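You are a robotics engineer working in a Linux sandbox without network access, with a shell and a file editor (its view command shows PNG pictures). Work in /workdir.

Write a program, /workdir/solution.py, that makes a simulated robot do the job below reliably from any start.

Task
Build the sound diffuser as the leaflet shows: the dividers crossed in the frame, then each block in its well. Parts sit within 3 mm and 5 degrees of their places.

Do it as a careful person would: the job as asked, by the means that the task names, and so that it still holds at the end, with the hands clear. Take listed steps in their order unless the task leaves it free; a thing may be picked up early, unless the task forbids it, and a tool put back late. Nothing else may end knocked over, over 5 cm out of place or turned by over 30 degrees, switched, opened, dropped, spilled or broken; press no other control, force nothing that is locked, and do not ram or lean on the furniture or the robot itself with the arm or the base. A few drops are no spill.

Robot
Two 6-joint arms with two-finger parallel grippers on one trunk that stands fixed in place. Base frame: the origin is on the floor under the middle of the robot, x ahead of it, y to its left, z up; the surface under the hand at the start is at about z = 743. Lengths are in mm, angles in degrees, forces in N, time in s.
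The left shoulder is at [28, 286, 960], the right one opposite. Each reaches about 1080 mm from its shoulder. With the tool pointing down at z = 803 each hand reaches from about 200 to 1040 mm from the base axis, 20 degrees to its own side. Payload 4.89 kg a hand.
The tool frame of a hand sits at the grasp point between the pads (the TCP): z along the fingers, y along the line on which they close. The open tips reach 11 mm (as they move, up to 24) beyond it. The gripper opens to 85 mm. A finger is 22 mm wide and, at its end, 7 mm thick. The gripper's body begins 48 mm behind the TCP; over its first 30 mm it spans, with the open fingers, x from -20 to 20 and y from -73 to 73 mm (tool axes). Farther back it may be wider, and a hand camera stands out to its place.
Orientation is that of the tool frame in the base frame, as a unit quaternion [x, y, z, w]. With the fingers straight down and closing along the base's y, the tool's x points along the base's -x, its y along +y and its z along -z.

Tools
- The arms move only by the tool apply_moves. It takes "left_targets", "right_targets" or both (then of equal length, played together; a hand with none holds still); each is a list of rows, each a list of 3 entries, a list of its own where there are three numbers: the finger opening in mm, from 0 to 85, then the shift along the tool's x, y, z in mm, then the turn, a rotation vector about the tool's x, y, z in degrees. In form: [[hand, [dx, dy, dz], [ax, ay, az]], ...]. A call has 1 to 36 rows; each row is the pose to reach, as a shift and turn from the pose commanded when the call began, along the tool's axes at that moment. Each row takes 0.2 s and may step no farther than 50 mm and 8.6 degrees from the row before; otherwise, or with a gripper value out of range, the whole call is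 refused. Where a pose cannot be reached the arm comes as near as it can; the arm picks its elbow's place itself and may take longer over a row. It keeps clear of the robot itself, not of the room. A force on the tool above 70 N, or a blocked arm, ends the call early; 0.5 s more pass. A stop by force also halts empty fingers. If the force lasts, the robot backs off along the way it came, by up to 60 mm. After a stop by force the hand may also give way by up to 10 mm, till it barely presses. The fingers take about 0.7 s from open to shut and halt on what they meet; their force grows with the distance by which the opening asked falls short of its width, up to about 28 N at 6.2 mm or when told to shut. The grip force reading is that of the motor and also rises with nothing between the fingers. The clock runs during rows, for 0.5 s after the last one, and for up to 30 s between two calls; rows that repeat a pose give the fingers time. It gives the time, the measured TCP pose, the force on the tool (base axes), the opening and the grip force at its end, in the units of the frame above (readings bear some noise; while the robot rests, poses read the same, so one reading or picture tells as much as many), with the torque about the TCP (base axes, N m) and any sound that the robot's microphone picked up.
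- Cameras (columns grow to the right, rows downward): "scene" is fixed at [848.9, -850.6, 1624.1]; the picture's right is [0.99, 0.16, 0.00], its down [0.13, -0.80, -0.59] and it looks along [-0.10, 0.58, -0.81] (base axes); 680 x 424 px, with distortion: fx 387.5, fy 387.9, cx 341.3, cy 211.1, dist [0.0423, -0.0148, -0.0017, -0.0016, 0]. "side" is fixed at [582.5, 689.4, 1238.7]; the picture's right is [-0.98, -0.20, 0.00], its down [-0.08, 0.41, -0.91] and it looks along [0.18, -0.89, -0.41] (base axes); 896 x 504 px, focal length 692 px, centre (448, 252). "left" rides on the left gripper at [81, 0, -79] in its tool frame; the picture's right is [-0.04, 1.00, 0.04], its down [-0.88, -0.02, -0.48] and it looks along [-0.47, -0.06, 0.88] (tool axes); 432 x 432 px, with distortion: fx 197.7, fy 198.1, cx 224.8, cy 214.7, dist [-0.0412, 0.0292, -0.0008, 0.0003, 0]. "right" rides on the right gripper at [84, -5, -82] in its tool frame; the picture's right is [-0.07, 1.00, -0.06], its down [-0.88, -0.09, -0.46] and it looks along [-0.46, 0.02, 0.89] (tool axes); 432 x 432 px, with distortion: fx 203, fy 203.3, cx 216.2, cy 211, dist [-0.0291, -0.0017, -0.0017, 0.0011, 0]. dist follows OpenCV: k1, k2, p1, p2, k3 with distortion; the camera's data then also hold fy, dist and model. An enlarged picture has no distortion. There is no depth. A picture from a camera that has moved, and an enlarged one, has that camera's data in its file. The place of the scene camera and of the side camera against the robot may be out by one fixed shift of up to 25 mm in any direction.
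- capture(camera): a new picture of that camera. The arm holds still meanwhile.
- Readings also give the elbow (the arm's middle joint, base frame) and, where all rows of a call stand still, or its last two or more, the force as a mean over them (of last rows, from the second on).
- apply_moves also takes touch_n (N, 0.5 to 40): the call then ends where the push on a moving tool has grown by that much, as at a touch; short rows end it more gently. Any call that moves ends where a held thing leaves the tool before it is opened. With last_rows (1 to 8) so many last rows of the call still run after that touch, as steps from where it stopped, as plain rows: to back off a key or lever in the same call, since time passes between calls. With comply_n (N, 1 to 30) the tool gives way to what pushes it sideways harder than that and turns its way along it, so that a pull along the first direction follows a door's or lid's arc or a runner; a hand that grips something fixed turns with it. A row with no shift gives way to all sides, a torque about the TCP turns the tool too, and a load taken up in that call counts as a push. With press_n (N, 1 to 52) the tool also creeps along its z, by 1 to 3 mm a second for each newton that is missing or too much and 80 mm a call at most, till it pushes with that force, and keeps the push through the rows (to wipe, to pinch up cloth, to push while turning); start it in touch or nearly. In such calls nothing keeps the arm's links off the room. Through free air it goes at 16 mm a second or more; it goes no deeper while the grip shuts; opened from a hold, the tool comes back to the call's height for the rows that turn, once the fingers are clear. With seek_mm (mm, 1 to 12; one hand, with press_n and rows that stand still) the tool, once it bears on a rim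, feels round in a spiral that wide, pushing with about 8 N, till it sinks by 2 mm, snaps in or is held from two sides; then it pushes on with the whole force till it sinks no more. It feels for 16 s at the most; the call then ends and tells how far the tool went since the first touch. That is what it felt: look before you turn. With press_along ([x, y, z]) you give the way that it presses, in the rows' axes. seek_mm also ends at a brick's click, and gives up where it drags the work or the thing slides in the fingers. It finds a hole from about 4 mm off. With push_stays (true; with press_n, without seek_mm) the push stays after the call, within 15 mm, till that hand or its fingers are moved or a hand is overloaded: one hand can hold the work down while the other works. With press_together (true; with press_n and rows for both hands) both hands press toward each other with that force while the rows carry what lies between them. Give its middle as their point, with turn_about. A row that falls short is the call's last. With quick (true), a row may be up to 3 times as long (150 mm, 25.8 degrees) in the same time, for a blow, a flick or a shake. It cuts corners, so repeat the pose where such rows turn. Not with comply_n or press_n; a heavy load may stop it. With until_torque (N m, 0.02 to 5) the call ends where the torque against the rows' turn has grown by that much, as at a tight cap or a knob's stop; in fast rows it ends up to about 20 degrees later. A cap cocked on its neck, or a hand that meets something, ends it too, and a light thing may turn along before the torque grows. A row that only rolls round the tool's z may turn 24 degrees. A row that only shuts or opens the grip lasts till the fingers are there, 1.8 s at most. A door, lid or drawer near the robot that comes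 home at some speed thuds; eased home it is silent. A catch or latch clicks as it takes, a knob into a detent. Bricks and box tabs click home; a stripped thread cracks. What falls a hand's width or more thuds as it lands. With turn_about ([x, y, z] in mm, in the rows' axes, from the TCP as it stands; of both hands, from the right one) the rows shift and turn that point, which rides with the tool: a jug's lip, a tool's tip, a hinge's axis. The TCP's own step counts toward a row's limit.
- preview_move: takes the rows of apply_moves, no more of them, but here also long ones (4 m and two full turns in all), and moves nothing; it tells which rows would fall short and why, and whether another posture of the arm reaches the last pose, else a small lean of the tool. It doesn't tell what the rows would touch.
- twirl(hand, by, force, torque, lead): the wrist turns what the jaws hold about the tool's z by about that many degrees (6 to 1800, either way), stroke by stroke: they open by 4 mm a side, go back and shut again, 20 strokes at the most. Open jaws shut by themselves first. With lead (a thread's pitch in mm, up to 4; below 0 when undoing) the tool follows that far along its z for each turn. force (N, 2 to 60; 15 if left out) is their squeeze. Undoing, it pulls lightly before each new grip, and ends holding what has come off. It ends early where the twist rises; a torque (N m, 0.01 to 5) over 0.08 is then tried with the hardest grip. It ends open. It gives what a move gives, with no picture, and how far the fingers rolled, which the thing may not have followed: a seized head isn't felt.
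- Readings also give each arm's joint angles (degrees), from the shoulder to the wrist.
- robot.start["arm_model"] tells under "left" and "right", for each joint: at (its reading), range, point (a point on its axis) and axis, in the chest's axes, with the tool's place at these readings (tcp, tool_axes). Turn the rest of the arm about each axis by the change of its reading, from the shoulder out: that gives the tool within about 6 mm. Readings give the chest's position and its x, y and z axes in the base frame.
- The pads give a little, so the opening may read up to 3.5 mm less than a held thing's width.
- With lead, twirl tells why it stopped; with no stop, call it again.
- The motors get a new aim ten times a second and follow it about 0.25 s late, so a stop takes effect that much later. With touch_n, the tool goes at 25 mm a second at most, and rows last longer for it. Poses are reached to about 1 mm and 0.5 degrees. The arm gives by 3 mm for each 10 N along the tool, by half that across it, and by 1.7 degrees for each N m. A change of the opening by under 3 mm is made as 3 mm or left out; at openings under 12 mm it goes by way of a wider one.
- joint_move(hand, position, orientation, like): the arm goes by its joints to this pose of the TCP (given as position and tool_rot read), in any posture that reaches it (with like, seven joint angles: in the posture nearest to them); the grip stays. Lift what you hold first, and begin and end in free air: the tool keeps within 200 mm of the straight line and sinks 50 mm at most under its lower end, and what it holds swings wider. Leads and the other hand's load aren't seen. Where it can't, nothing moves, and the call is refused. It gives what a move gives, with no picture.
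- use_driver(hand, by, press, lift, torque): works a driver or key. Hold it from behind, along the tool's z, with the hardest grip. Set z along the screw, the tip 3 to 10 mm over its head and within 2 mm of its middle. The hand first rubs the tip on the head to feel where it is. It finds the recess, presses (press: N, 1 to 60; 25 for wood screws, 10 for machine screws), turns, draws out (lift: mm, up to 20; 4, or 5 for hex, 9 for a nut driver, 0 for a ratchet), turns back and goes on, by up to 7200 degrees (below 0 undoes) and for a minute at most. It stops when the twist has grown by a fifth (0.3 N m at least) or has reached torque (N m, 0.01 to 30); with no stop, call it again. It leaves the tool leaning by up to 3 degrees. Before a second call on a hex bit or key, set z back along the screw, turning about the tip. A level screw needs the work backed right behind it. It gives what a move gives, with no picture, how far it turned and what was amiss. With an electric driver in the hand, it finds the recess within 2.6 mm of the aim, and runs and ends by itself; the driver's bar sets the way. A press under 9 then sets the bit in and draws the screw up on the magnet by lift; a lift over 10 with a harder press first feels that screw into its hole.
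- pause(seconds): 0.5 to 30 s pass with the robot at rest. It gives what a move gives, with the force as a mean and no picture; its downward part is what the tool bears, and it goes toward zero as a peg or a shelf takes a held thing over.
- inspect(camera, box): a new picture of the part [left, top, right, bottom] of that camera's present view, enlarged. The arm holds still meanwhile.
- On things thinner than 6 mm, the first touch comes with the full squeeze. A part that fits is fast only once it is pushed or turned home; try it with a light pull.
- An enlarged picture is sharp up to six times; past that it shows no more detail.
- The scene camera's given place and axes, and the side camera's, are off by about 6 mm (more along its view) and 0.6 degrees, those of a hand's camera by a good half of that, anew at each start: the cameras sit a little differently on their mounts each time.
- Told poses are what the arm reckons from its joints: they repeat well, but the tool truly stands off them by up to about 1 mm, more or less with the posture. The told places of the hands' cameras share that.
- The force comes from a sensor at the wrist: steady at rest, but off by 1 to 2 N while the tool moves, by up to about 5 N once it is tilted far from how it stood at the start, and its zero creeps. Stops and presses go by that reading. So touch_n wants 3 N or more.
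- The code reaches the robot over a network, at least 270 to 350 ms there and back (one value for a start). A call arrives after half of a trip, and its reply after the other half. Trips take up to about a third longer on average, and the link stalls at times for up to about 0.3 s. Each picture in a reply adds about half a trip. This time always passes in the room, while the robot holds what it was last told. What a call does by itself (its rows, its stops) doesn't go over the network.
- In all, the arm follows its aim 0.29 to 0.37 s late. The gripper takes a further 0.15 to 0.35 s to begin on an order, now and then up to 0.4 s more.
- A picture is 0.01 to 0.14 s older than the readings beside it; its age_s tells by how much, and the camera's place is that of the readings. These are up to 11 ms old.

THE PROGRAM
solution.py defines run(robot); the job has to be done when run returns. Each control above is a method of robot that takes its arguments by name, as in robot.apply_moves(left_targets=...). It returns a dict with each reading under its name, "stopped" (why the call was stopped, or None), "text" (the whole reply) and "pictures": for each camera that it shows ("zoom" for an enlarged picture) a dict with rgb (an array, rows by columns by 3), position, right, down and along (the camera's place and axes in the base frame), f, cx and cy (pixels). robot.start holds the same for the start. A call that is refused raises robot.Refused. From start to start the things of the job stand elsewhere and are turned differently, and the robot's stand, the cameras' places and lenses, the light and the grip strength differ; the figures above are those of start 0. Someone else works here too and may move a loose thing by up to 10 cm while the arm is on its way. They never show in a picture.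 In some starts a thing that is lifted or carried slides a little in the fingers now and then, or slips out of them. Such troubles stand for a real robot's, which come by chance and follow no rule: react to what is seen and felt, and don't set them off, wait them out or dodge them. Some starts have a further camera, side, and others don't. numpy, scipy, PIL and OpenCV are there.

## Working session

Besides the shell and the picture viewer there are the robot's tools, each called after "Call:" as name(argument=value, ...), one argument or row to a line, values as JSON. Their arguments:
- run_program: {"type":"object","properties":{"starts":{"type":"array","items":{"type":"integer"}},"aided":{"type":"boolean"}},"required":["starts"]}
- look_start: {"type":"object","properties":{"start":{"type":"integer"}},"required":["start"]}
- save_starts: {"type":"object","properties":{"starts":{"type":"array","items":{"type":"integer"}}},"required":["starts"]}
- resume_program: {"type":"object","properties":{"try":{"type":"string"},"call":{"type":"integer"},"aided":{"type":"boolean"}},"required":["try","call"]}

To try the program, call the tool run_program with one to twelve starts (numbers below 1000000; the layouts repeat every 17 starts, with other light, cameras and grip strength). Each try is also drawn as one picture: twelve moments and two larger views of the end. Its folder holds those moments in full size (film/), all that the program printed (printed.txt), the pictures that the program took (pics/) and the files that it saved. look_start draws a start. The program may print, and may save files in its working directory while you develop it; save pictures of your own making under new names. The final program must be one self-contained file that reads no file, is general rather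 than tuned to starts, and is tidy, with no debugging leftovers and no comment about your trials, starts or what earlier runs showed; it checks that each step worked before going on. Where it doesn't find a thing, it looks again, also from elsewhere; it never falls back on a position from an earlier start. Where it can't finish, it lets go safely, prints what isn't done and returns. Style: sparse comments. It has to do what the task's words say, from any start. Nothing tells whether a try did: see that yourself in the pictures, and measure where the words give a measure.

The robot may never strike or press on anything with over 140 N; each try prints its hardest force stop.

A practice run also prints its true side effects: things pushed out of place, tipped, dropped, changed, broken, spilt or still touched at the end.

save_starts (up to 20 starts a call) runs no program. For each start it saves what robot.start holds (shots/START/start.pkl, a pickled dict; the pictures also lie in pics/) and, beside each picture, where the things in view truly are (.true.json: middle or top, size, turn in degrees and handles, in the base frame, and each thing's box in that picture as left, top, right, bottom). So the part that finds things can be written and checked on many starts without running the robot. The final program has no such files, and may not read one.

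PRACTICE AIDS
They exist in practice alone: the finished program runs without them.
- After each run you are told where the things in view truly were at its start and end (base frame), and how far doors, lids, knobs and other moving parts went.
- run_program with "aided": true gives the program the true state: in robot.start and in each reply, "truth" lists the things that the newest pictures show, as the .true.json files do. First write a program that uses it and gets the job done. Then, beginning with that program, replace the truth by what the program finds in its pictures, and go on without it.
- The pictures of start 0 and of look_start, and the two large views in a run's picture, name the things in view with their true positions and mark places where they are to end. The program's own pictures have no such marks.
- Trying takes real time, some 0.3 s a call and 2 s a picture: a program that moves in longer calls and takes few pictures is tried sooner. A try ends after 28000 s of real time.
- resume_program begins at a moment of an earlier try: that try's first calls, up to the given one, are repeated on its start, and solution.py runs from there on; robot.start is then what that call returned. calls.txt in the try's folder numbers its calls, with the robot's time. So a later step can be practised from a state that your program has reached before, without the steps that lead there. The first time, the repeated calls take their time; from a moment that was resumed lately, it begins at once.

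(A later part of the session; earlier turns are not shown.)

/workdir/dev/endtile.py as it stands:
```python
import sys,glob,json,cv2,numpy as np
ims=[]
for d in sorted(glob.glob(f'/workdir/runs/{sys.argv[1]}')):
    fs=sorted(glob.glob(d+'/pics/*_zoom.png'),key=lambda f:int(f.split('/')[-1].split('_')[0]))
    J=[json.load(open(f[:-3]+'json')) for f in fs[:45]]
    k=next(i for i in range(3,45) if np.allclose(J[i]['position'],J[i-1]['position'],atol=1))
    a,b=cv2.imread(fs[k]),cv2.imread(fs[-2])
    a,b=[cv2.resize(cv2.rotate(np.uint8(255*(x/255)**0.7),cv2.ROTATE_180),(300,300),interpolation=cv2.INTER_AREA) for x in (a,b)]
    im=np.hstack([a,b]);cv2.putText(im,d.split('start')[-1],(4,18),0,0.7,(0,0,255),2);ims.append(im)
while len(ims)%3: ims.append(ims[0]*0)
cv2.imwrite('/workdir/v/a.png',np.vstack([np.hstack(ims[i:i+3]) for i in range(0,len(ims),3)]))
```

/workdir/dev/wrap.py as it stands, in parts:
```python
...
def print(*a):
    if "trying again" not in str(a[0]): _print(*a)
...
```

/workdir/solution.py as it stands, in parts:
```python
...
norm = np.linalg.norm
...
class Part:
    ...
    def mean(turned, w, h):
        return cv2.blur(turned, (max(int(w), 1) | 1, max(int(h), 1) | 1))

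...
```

Call:
run_program(
  starts=[160,161,162,163,164],
)

```text
start 160: the program ran to its end; ended at 1025 s after 720 calls; force stops 0; side effects: none; picture: runs/024_start160/film.png
truly, at the start (base frame, mm): upper divider middle [661.0, 407.0, 752.0], turned -82.0 degrees; upper divider middle [698.0, 406.0, 752.0], turned -83.0 degrees; upper divider middle [734.0, 417.0, 752.0], turned -82.0 degrees; lower divider middle [771.0, 422.0, 752.0], turned -82.0 degrees; lower divider middle [808.0, 427.0, 752.0], turned -82.0 degrees; lower divider middle [844.0, 432.0, 752.0], turned -82.0 degrees; short block middle [830.0, -49.0, 755.0], turned 100.0 degrees; short block middle [1059.0, -133.0, 755.0], turned -98.0 degrees; short block middle [795.0, -305.0, 755.0], turned 164.0 degrees; short block middle [924.0, 6.0, 755.0], turned 135.0 degrees; medium block middle [684.0, -253.0, 768.0], turned 11.0 degrees; medium block middle [618.0, 29.0, 768.0], turned -152.0 degrees; medium block middle [764.0, -106.0, 768.0], turned -89.0 degrees; medium block middle [616.0, -75.0, 768.0], turned -116.0 degrees; tall block middle [926.0, 88.0, 780.0], turned -79.0 degrees; tall block middle [746.0, -33.0, 780.0], turned 128.0 degrees
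truly, at the end (base frame, mm): upper divider middle [777.0, 198.0, 754.0], turned -172.0 degrees; upper divider middle [789.0, 104.0, 754.0], turned -172.0 degrees; upper divider middle [784.0, 151.0, 754.0], turned -173.0 degrees; lower divider middle [736.0, 145.0, 754.0], turned -82.0 degrees; lower divider middle [783.0, 151.0, 754.0], turned -83.0 degrees; lower divider middle [831.0, 157.0, 754.0], turned -82.0 degrees; short block middle [715.0, 118.0, 764.0], turned 98.0 degrees; short block middle [750.0, 219.0, 764.0], turned 8.0 degrees; short block middle [817.0, 84.0, 764.0], turned -172.0 degrees; short block middle [851.0, 184.0, 764.0], turned -172.0 degrees; medium block middle [763.0, 125.0, 776.0], turned 8.0 degrees; medium block middle [798.0, 226.0, 776.0], turned -172.0 degrees; medium block middle [710.0, 166.0, 776.0], turned -82.0 degrees; medium block middle [864.0, 90.0, 776.0], turned -82.0 degrees; tall block middle [811.0, 131.0, 789.0], turned -82.0 degrees; tall block middle [844.0, 232.0, 789.0], turned -172.0 degrees
the fingers did not close on the short block; trying again

start 161: the program ran to its end; ended at 1023 s after 702 calls; force stops 0; side effects: none; picture: runs/024_start161/film.png
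truly, at the start (base frame, mm): upper divider middle [928.0, 356.0, 765.0], turned -96.0 degrees; upper divider middle [820.0, 367.0, 765.0], turned -96.0 degrees; upper divider middle [953.0, 349.0, 765.0], turned -96.0 degrees; lower divider middle [906.0, 365.0, 765.0], turned -94.0 degrees; lower divider middle [760.0, 370.0, 765.0], turned -99.0 degrees; lower divider middle [856.0, 363.0, 765.0], turned -96.0 degrees; short block middle [702.0, 15.0, 769.0], turned -114.0 degrees; short block middle [885.0, -119.0, 769.0], turned 167.0 degrees; short block middle [891.0, -254.0, 769.0], turned 142.0 degrees; short block middle [725.0, -113.0, 769.0], turned -96.0 degrees; medium block middle [738.0, -367.0, 781.0], turned 178.0 degrees; medium block middle [693.0, 153.0, 781.0], turned -45.0 degrees; medium block middle [804.0, -166.0, 781.0], turned 79.0 degrees; medium block middle [786.0, -272.0, 781.0], turned 94.0 degrees; tall block middle [548.0, -367.0, 793.0], turned -54.0 degrees; tall block middle [994.0, 86.0, 793.0], turned 32.0 degrees
truly, at the end (base frame, mm): upper divider middle [843.0, 93.0, 768.0], turned 174.0 degrees; upper divider middle [838.0, 47.0, 768.0], turned 174.0 degrees; upper divider middle [848.0, 139.0, 768.0], turned 174.0 degrees; lower divider middle [796.0, 98.0, 768.0], turned -96.0 degrees; lower divider middle [889.0, 89.0, 768.0], turned -96.0 degrees; lower divider middle [843.0, 93.0, 768.0], turned -96.0 degrees; short block middle [915.0, 109.0, 778.0], turned -95.0 degrees; short block middle [826.0, 166.0, 778.0], turned 174.0 degrees; short block middle [771.0, 77.0, 778.0], turned 174.0 degrees; short block middle [859.0, 21.0, 778.0], turned -96.0 degrees; medium block middle [817.0, 72.0, 790.0],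 turned 175.0 degrees; medium block middle [873.0, 161.0, 790.0], turned -6.0 degrees; medium block middle [776.0, 123.0, 790.0], turned 174.0 degrees; medium block middle [906.0, 17.0, 790.0], turned 84.0 degrees; tall block middle [864.0, 67.0, 802.0], turned -96.0 degrees; tall block middle [822.0, 119.0, 802.0], turned 84.0 degrees
the left arm was stopped on its way: stopped in row 4 (left hand): the held thing left the tool; the commanded pose is now the measured one; trying again
the medium block slipped from the fingers; trying again

start 162: the program ran to its end; ended at 945 s after 697 calls; force stops 0; side effects: none; picture: runs/024_start162/film.png
truly, at the start (base frame, mm): upper divider middle [674.0, 36.0, 767.0], turned -86.0 degrees; upper divider middle [713.0, 39.0, 767.0], turned -86.0 degrees; upper divider middle [751.0, 42.0, 767.0], turned -86.0 degrees; lower divider middle [790.0, 44.0, 767.0], turned -86.0 degrees; lower divider middle [815.0, 29.0, 767.0], turned -86.0 degrees; lower divider middle [868.0, 50.0, 767.0], turned -86.0 degrees; short block middle [895.0, -707.0, 771.0], turned 13.0 degrees; short block middle [722.0, -745.0, 771.0], turned 28.0 degrees; short block middle [950.0, -355.0, 771.0], turned -103.0 degrees; short block middle [687.0, -561.0, 771.0], turned 96.0 degrees; medium block middle [663.0, -467.0, 784.0], turned 122.0 degrees; medium block middle [619.0, -147.0, 784.0], turned -38.0 degrees; medium block middle [890.0, -488.0, 784.0], turned -92.0 degrees; medium block middle [1039.0, -677.0, 784.0], turned 90.0 degrees; tall block middle [518.0, -361.0, 796.0], turned 134.0 degrees; tall block middle [853.0, -585.0, 796.0], turned -11.0 degrees
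truly, at the end (base frame, mm): upper divider middle [781.0, -177.0, 770.0], turned -176.0 degrees; upper divider middle [788.0, -277.0, 770.0], turned -176.0 degrees; upper divider middle [785.0, -227.0, 770.0], turned -176.0 degrees; lower divider middle [785.0, -227.0, 770.0], turned -86.0 degrees; lower divider middle [835.0, -223.0, 770.0], turned -86.0 degrees; lower divider middle [734.0, -230.0, 770.0], turned -86.0 degrees; short block middle [711.0, -257.0, 780.0], turned 4.0 degrees; short block middle [754.0, -153.0, 780.0], turned 94.0 degrees; short block middle [858.0, -196.0, 780.0], turned -86.0 degrees; short block middle [814.0, -300.0, 780.0], turned 94.0 degrees; medium block middle [761.0, -253.0, 793.0], turned -176.0 degrees; medium block middle [805.0, -150.0, 793.0], turned -86.0 degrees; medium block middle [865.0, -297.0, 793.0], turned -86.0 degrees; medium block middle [707.0, -207.0, 793.0], turned 4.0 degrees; tall block middle [715.0, -307.0, 806.0], turned -176.0 degrees; tall block middle [854.0, -146.0, 806.0], turned 4.0 degrees

start 163: the program ran to its end; ended at 1010 s after 719 calls; force stops 0; side effects: none; picture: runs/024_start163/film.png
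truly, at the start (base frame, mm): upper divider middle [728.0, 281.0, 760.0], turned -90.0 degrees; upper divider middle [901.0, 280.0, 760.0], turned 91.0 degrees; upper divider middle [927.0, 280.0, 760.0], turned 90.0 degrees; lower divider middle [847.0, 280.0, 760.0], turned -90.0 degrees; lower divider middle [755.0, 267.0, 760.0], turned 90.0 degrees; lower divider middle [807.0, 267.0, 760.0], turned 89.0 degrees; short block middle [615.0, -52.0, 765.0], turned 55.0 degrees; short block middle [941.0, -456.0, 765.0], turned -160.0 degrees; short block middle [854.0, -363.0, 765.0], turned -91.0 degrees; short block middle [632.0, -366.0, 765.0], turned -67.0 degrees; medium block middle [947.0, -342.0, 778.0], turned -8.0 degrees; medium block middle [646.0, -239.0, 778.0], turned 95.0 degrees; medium block middle [943.0, -241.0, 778.0], turned -111.0 degrees; medium block middle [859.0, -170.0, 778.0], turned 21.0 degrees; tall block middle [795.0, -321.0, 791.0], turned 176.0 degrees; tall block middle [793.0, -164.0, 791.0], turned 110.0 degrees
truly, at the end (base frame, mm): upper divider middle [821.0, 10.0, 764.0], turned 0.0 degrees; upper divider middle [820.0, -41.0, 764.0], turned 180.0 degrees; upper divider middle [821.0, 61.0, 764.0], turned 180.0 degrees; lower divider middle [769.0, 11.0, 764.0], turned -90.0 degrees; lower divider middle [872.0, 10.0, 764.0], turned 90.0 degrees; lower divider middle [820.0, 10.0, 764.0], turned 90.0 degrees; short block middle [845.0, -67.0, 774.0], turned 0.0 degrees; short block middle [898.0, 35.0, 774.0], turned 179.0 degrees; short block middle [796.0, 87.0, 774.0], turned -90.0 degrees; short block middle [744.0, -15.0, 774.0], turned 0.0 degrees; medium block middle [743.0, 36.0, 787.0], turned 90.0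 degrees; medium block middle [847.0, 87.0, 787.0], turned 180.0 degrees; medium block middle [794.0, -15.0, 787.0], turned -91.0 degrees; medium block middle [897.0, -67.0, 787.0], turned 0.0 degrees; tall block middle [795.0, 36.0, 800.0], turned 180.0 degrees; tall block middle [744.0, -66.0, 800.0], turned 89.0 degrees
the left arm was stopped on its way: stopped in row 7 (left hand): the held thing left the tool; the commanded pose is now the measured one; trying again
the medium block slipped from the fingers; trying again

start 164: the program ran to its end; ended at 974 s after 666 calls; force stops 0; side effects: none; picture: runs/024_start164/film.png
truly, at the start (base frame, mm): upper divider middle [971.0, 47.0, 770.0], turned 76.0 degrees; upper divider middle [832.0, 83.0, 770.0], turned -104.0 degrees; upper divider middle [936.0, 56.0, 770.0], turned 76.0 degrees; lower divider middle [901.0, 65.0, 770.0], turned -104.0 degrees; lower divider middle [868.0, 77.0, 770.0], turned 76.0 degrees; lower divider middle [780.0, 94.0, 770.0], turned 75.0 degrees; short block middle [779.0, -348.0, 773.0], turned 78.0 degrees; short block middle [797.0, -526.0, 773.0], turned -166.0 degrees; short block middle [897.0, -533.0, 773.0], turned -70.0 degrees; short block middle [547.0, -176.0, 773.0], turned -147.0 degrees; medium block middle [881.0, -347.0, 785.0], turned -44.0 degrees; medium block middle [914.0, -443.0, 785.0], turned 142.0 degrees; medium block middle [687.0, -615.0, 785.0], turned 40.0 degrees; medium block middle [995.0, -560.0, 785.0], turned -122.0 degrees; tall block middle [463.0, -490.0, 797.0], turned -22.0 degrees; tall block middle [537.0, -336.0, 797.0], turned -129.0 degrees
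truly, at the end (base frame, mm): upper divider middle [825.0, -146.0, 772.0], turned -14.0 degrees; upper divider middle [814.0, -191.0, 772.0], turned 166.0 degrees; upper divider middle [802.0, -236.0, 772.0], turned -14.0 degrees; lower divider middle [769.0, -180.0, 772.0], turned -104.0 degrees; lower divider middle [814.0, -191.0, 772.0], turned 76.0 degrees; lower divider middle [859.0, -203.0, 772.0], turned 76.0 degrees; short block middle [887.0, -186.0, 782.0], turned 76.0 degrees; short block middle [808.0, -119.0, 782.0], turned 166.0 degrees; short block middle [741.0, -197.0, 782.0], turned -14.0 degrees; short block middle [819.0, -265.0, 782.0], turned 166.0 degrees; medium block middle [864.0, -276.0, 794.0], turned -14.0 degrees; medium block middle [854.0, -129.0, 794.0], turned 166.0 degrees; medium block middle [786.0, -208.0, 794.0], turned 76.0 degrees; medium block middle [752.0, -152.0, 794.0], turned -14.0 degrees; tall block middle [729.0, -242.0, 806.0], turned -14.0 degrees; tall block middle [831.0, -220.0, 806.0], turned -104.0 degrees
```

```bash
cd /workdir && python3 dev/endtile.py '024_*' && cat > dev/chk024.py <<'E'
import numpy as np
D={
160:[(777,198,754,-172),(789,104,754,-172),(784,151,754,-173),(736,145,754,-82),(783,151,754,-83),(831,157,754,-82),(715,118,764,98),(750,219,764,8),(817,84,764,-172),(851,184,764,-172),(763,125,776,8),(798,226,776,-172),(710,166,776,-82),(864,90,776,-82),(811,131,789,-82),(844,232,789,-172)],
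161:[(843,93,768,174),(838,47,768,174),(848,139,768,174),(796,98,768,-96),(889,89,768,-96),(843,93,768,-96),(915,109,778,-95),(826,166,778,174),(771,77,778,174),(859,21,778,-96),(817,72,790,175),(873,161,790,-6),(776,123,790,174),(906,17,790,84),(864,67,802,-96),(822,119,802,84)],
162:[(781,-177,770,-176),(788,-277,770,-176),(785,-227,770,-176),(785,-227,770,-86),(835,-223,770,-86),(734,-230,770,-86),(711,-257,780,4),(754,-153,780,94),(858,-196,780,-86),(814,-300,780,94),(761,-253,793,-176),(805,-150,793,-86),(865,-297,793,-86),(707,-207,793,4),(715,-307,806,-176),(854,-146,806,4)],
163:[(821,10,764,0),(820,-41,764,180),(821,61,764,180),(769,11,764,-90),(872,10,764,90),(820,10,764,90),(845,-67,774,0),(898,35,774,179),(796,87,774,-90),(744,-15,774,0),(743,36,787,90),(847,87,787,180),(794,-15,787,-91),(897,-67,787,0),(795,36,800,180),(744,-66,800,89)],
164:[(825,-146,772,-14),(814,-191,772,166),(802,-236,772,-14),(769,-180,772,-104),(814,-191,772,76),(859,-203,772,76),(887,-186,782,76),(808,-119,782,166),(741,-197,782,-14),(819,-265,782,166),(864,-276,794,-14),(854,-129,794,166),(786,-208,794,76),(752,-152,794,-14),(729,-242,806,-14),(831,-220,806,-104)]}
for s,P in D.items():
    P=np.array(P,float);c=P[:6,:2].mean(0);a=(P[:,3]+45)%90-45;m=np.radians(np.median(a))
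    R=np.array([[np.cos(m),np.sin(m)],[-np.sin(m),np.cos(m)]]);q=(P[:,:2]-c)@R.T
    p=np.sort(np.abs(q[:6]).max(1))[2:].mean()
    e=np.r_[q[:6]-np.round(q[:6]/p)*p,q[6:]-(np.floor(q[6:]/p)+.5)*p]
    print(s,'pitch %.1f'%p,'max off %.1f mm'%np.linalg.norm(e,axis=1).max(),'max turn %.0f'%np.abs(a-np.median(a)).max())
E
python3 dev/chk024.py; for d in runs/023_* runs/024_*; do echo "$d slips=$(grep -c slipped $d/printed.txt) carry=$(grep -c 'held thing left' $d/printed.txt) notdone=$(grep -ci 'not done' $d/printed.txt) | $(grep -v -e slipped -e 'held thing left' $d/printed.txt | tr '\n' '|')"; done; cmp solution.py runs/024_start164/solution.py && echo same
```

```text
160 pitch 47.6 max off 1.5 mm max turn 1
161 pitch 46.5 max off 1.4 mm max turn 1
162 pitch 50.4 max off 1.2 mm max turn 0
163 pitch 51.2 max off 1.2 mm max turn 1
164 pitch 46.4 max off 1.1 mm max turn 0
runs/023_start148 slips=2 carry=2 notdone=0 | 
runs/023_start149 slips=0 carry=0 notdone=0 | there is no room to grasp the lower divider; trying again|
runs/023_start150 slips=1 carry=0 notdone=0 | 
runs/023_start151 slips=0 carry=0 notdone=0 | the fingers did not close on the medium block; trying again|
runs/023_start152 slips=0 carry=0 notdone=0 | 
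runs/023_start153 slips=2 carry=0 notdone=0 | 
runs/023_start154 slips=1 carry=0 notdone=0 | 
runs/023_start155 slips=0 carry=0 notdone=0 | the short block is not where it was; trying again|
runs/023_start156 slips=0 carry=0 notdone=0 | 
runs/023_start157 slips=1 carry=0 notdone=0 | 
runs/023_start158 slips=2 carry=2 notdone=0 | 
runs/023_start159 slips=0 carry=0 notdone=0 | 
runs/024_start160 slips=0 carry=0 notdone=0 | the fingers did not close on the short block; trying again|
runs/024_start161 slips=1 carry=1 notdone=0 | 
runs/024_start162 slips=0 carry=0 notdone=0 | 
runs/024_start163 slips=1 carry=1 notdone=0 | 
runs/024_start164 slips=0 carry=0 notdone=0 | 
same
```

View /workdir/v/a.png

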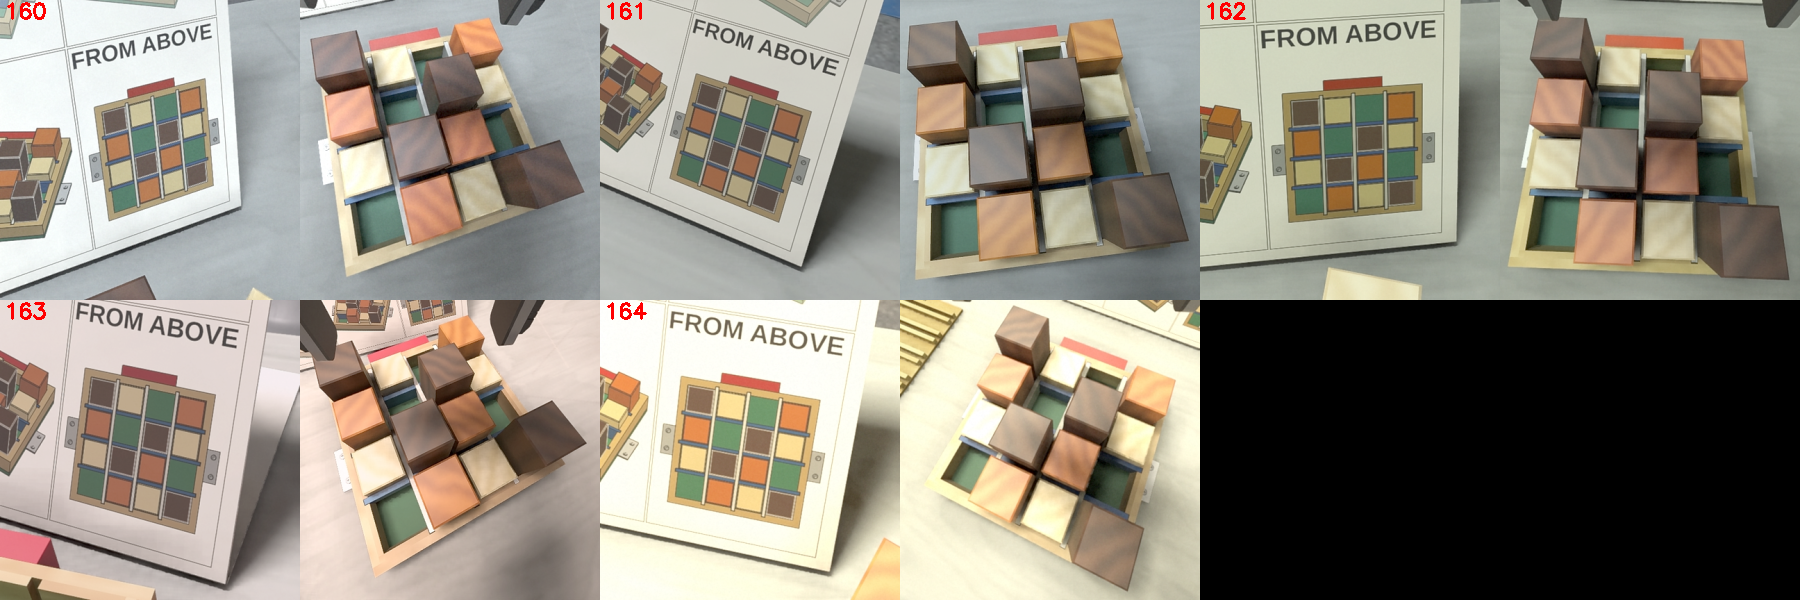

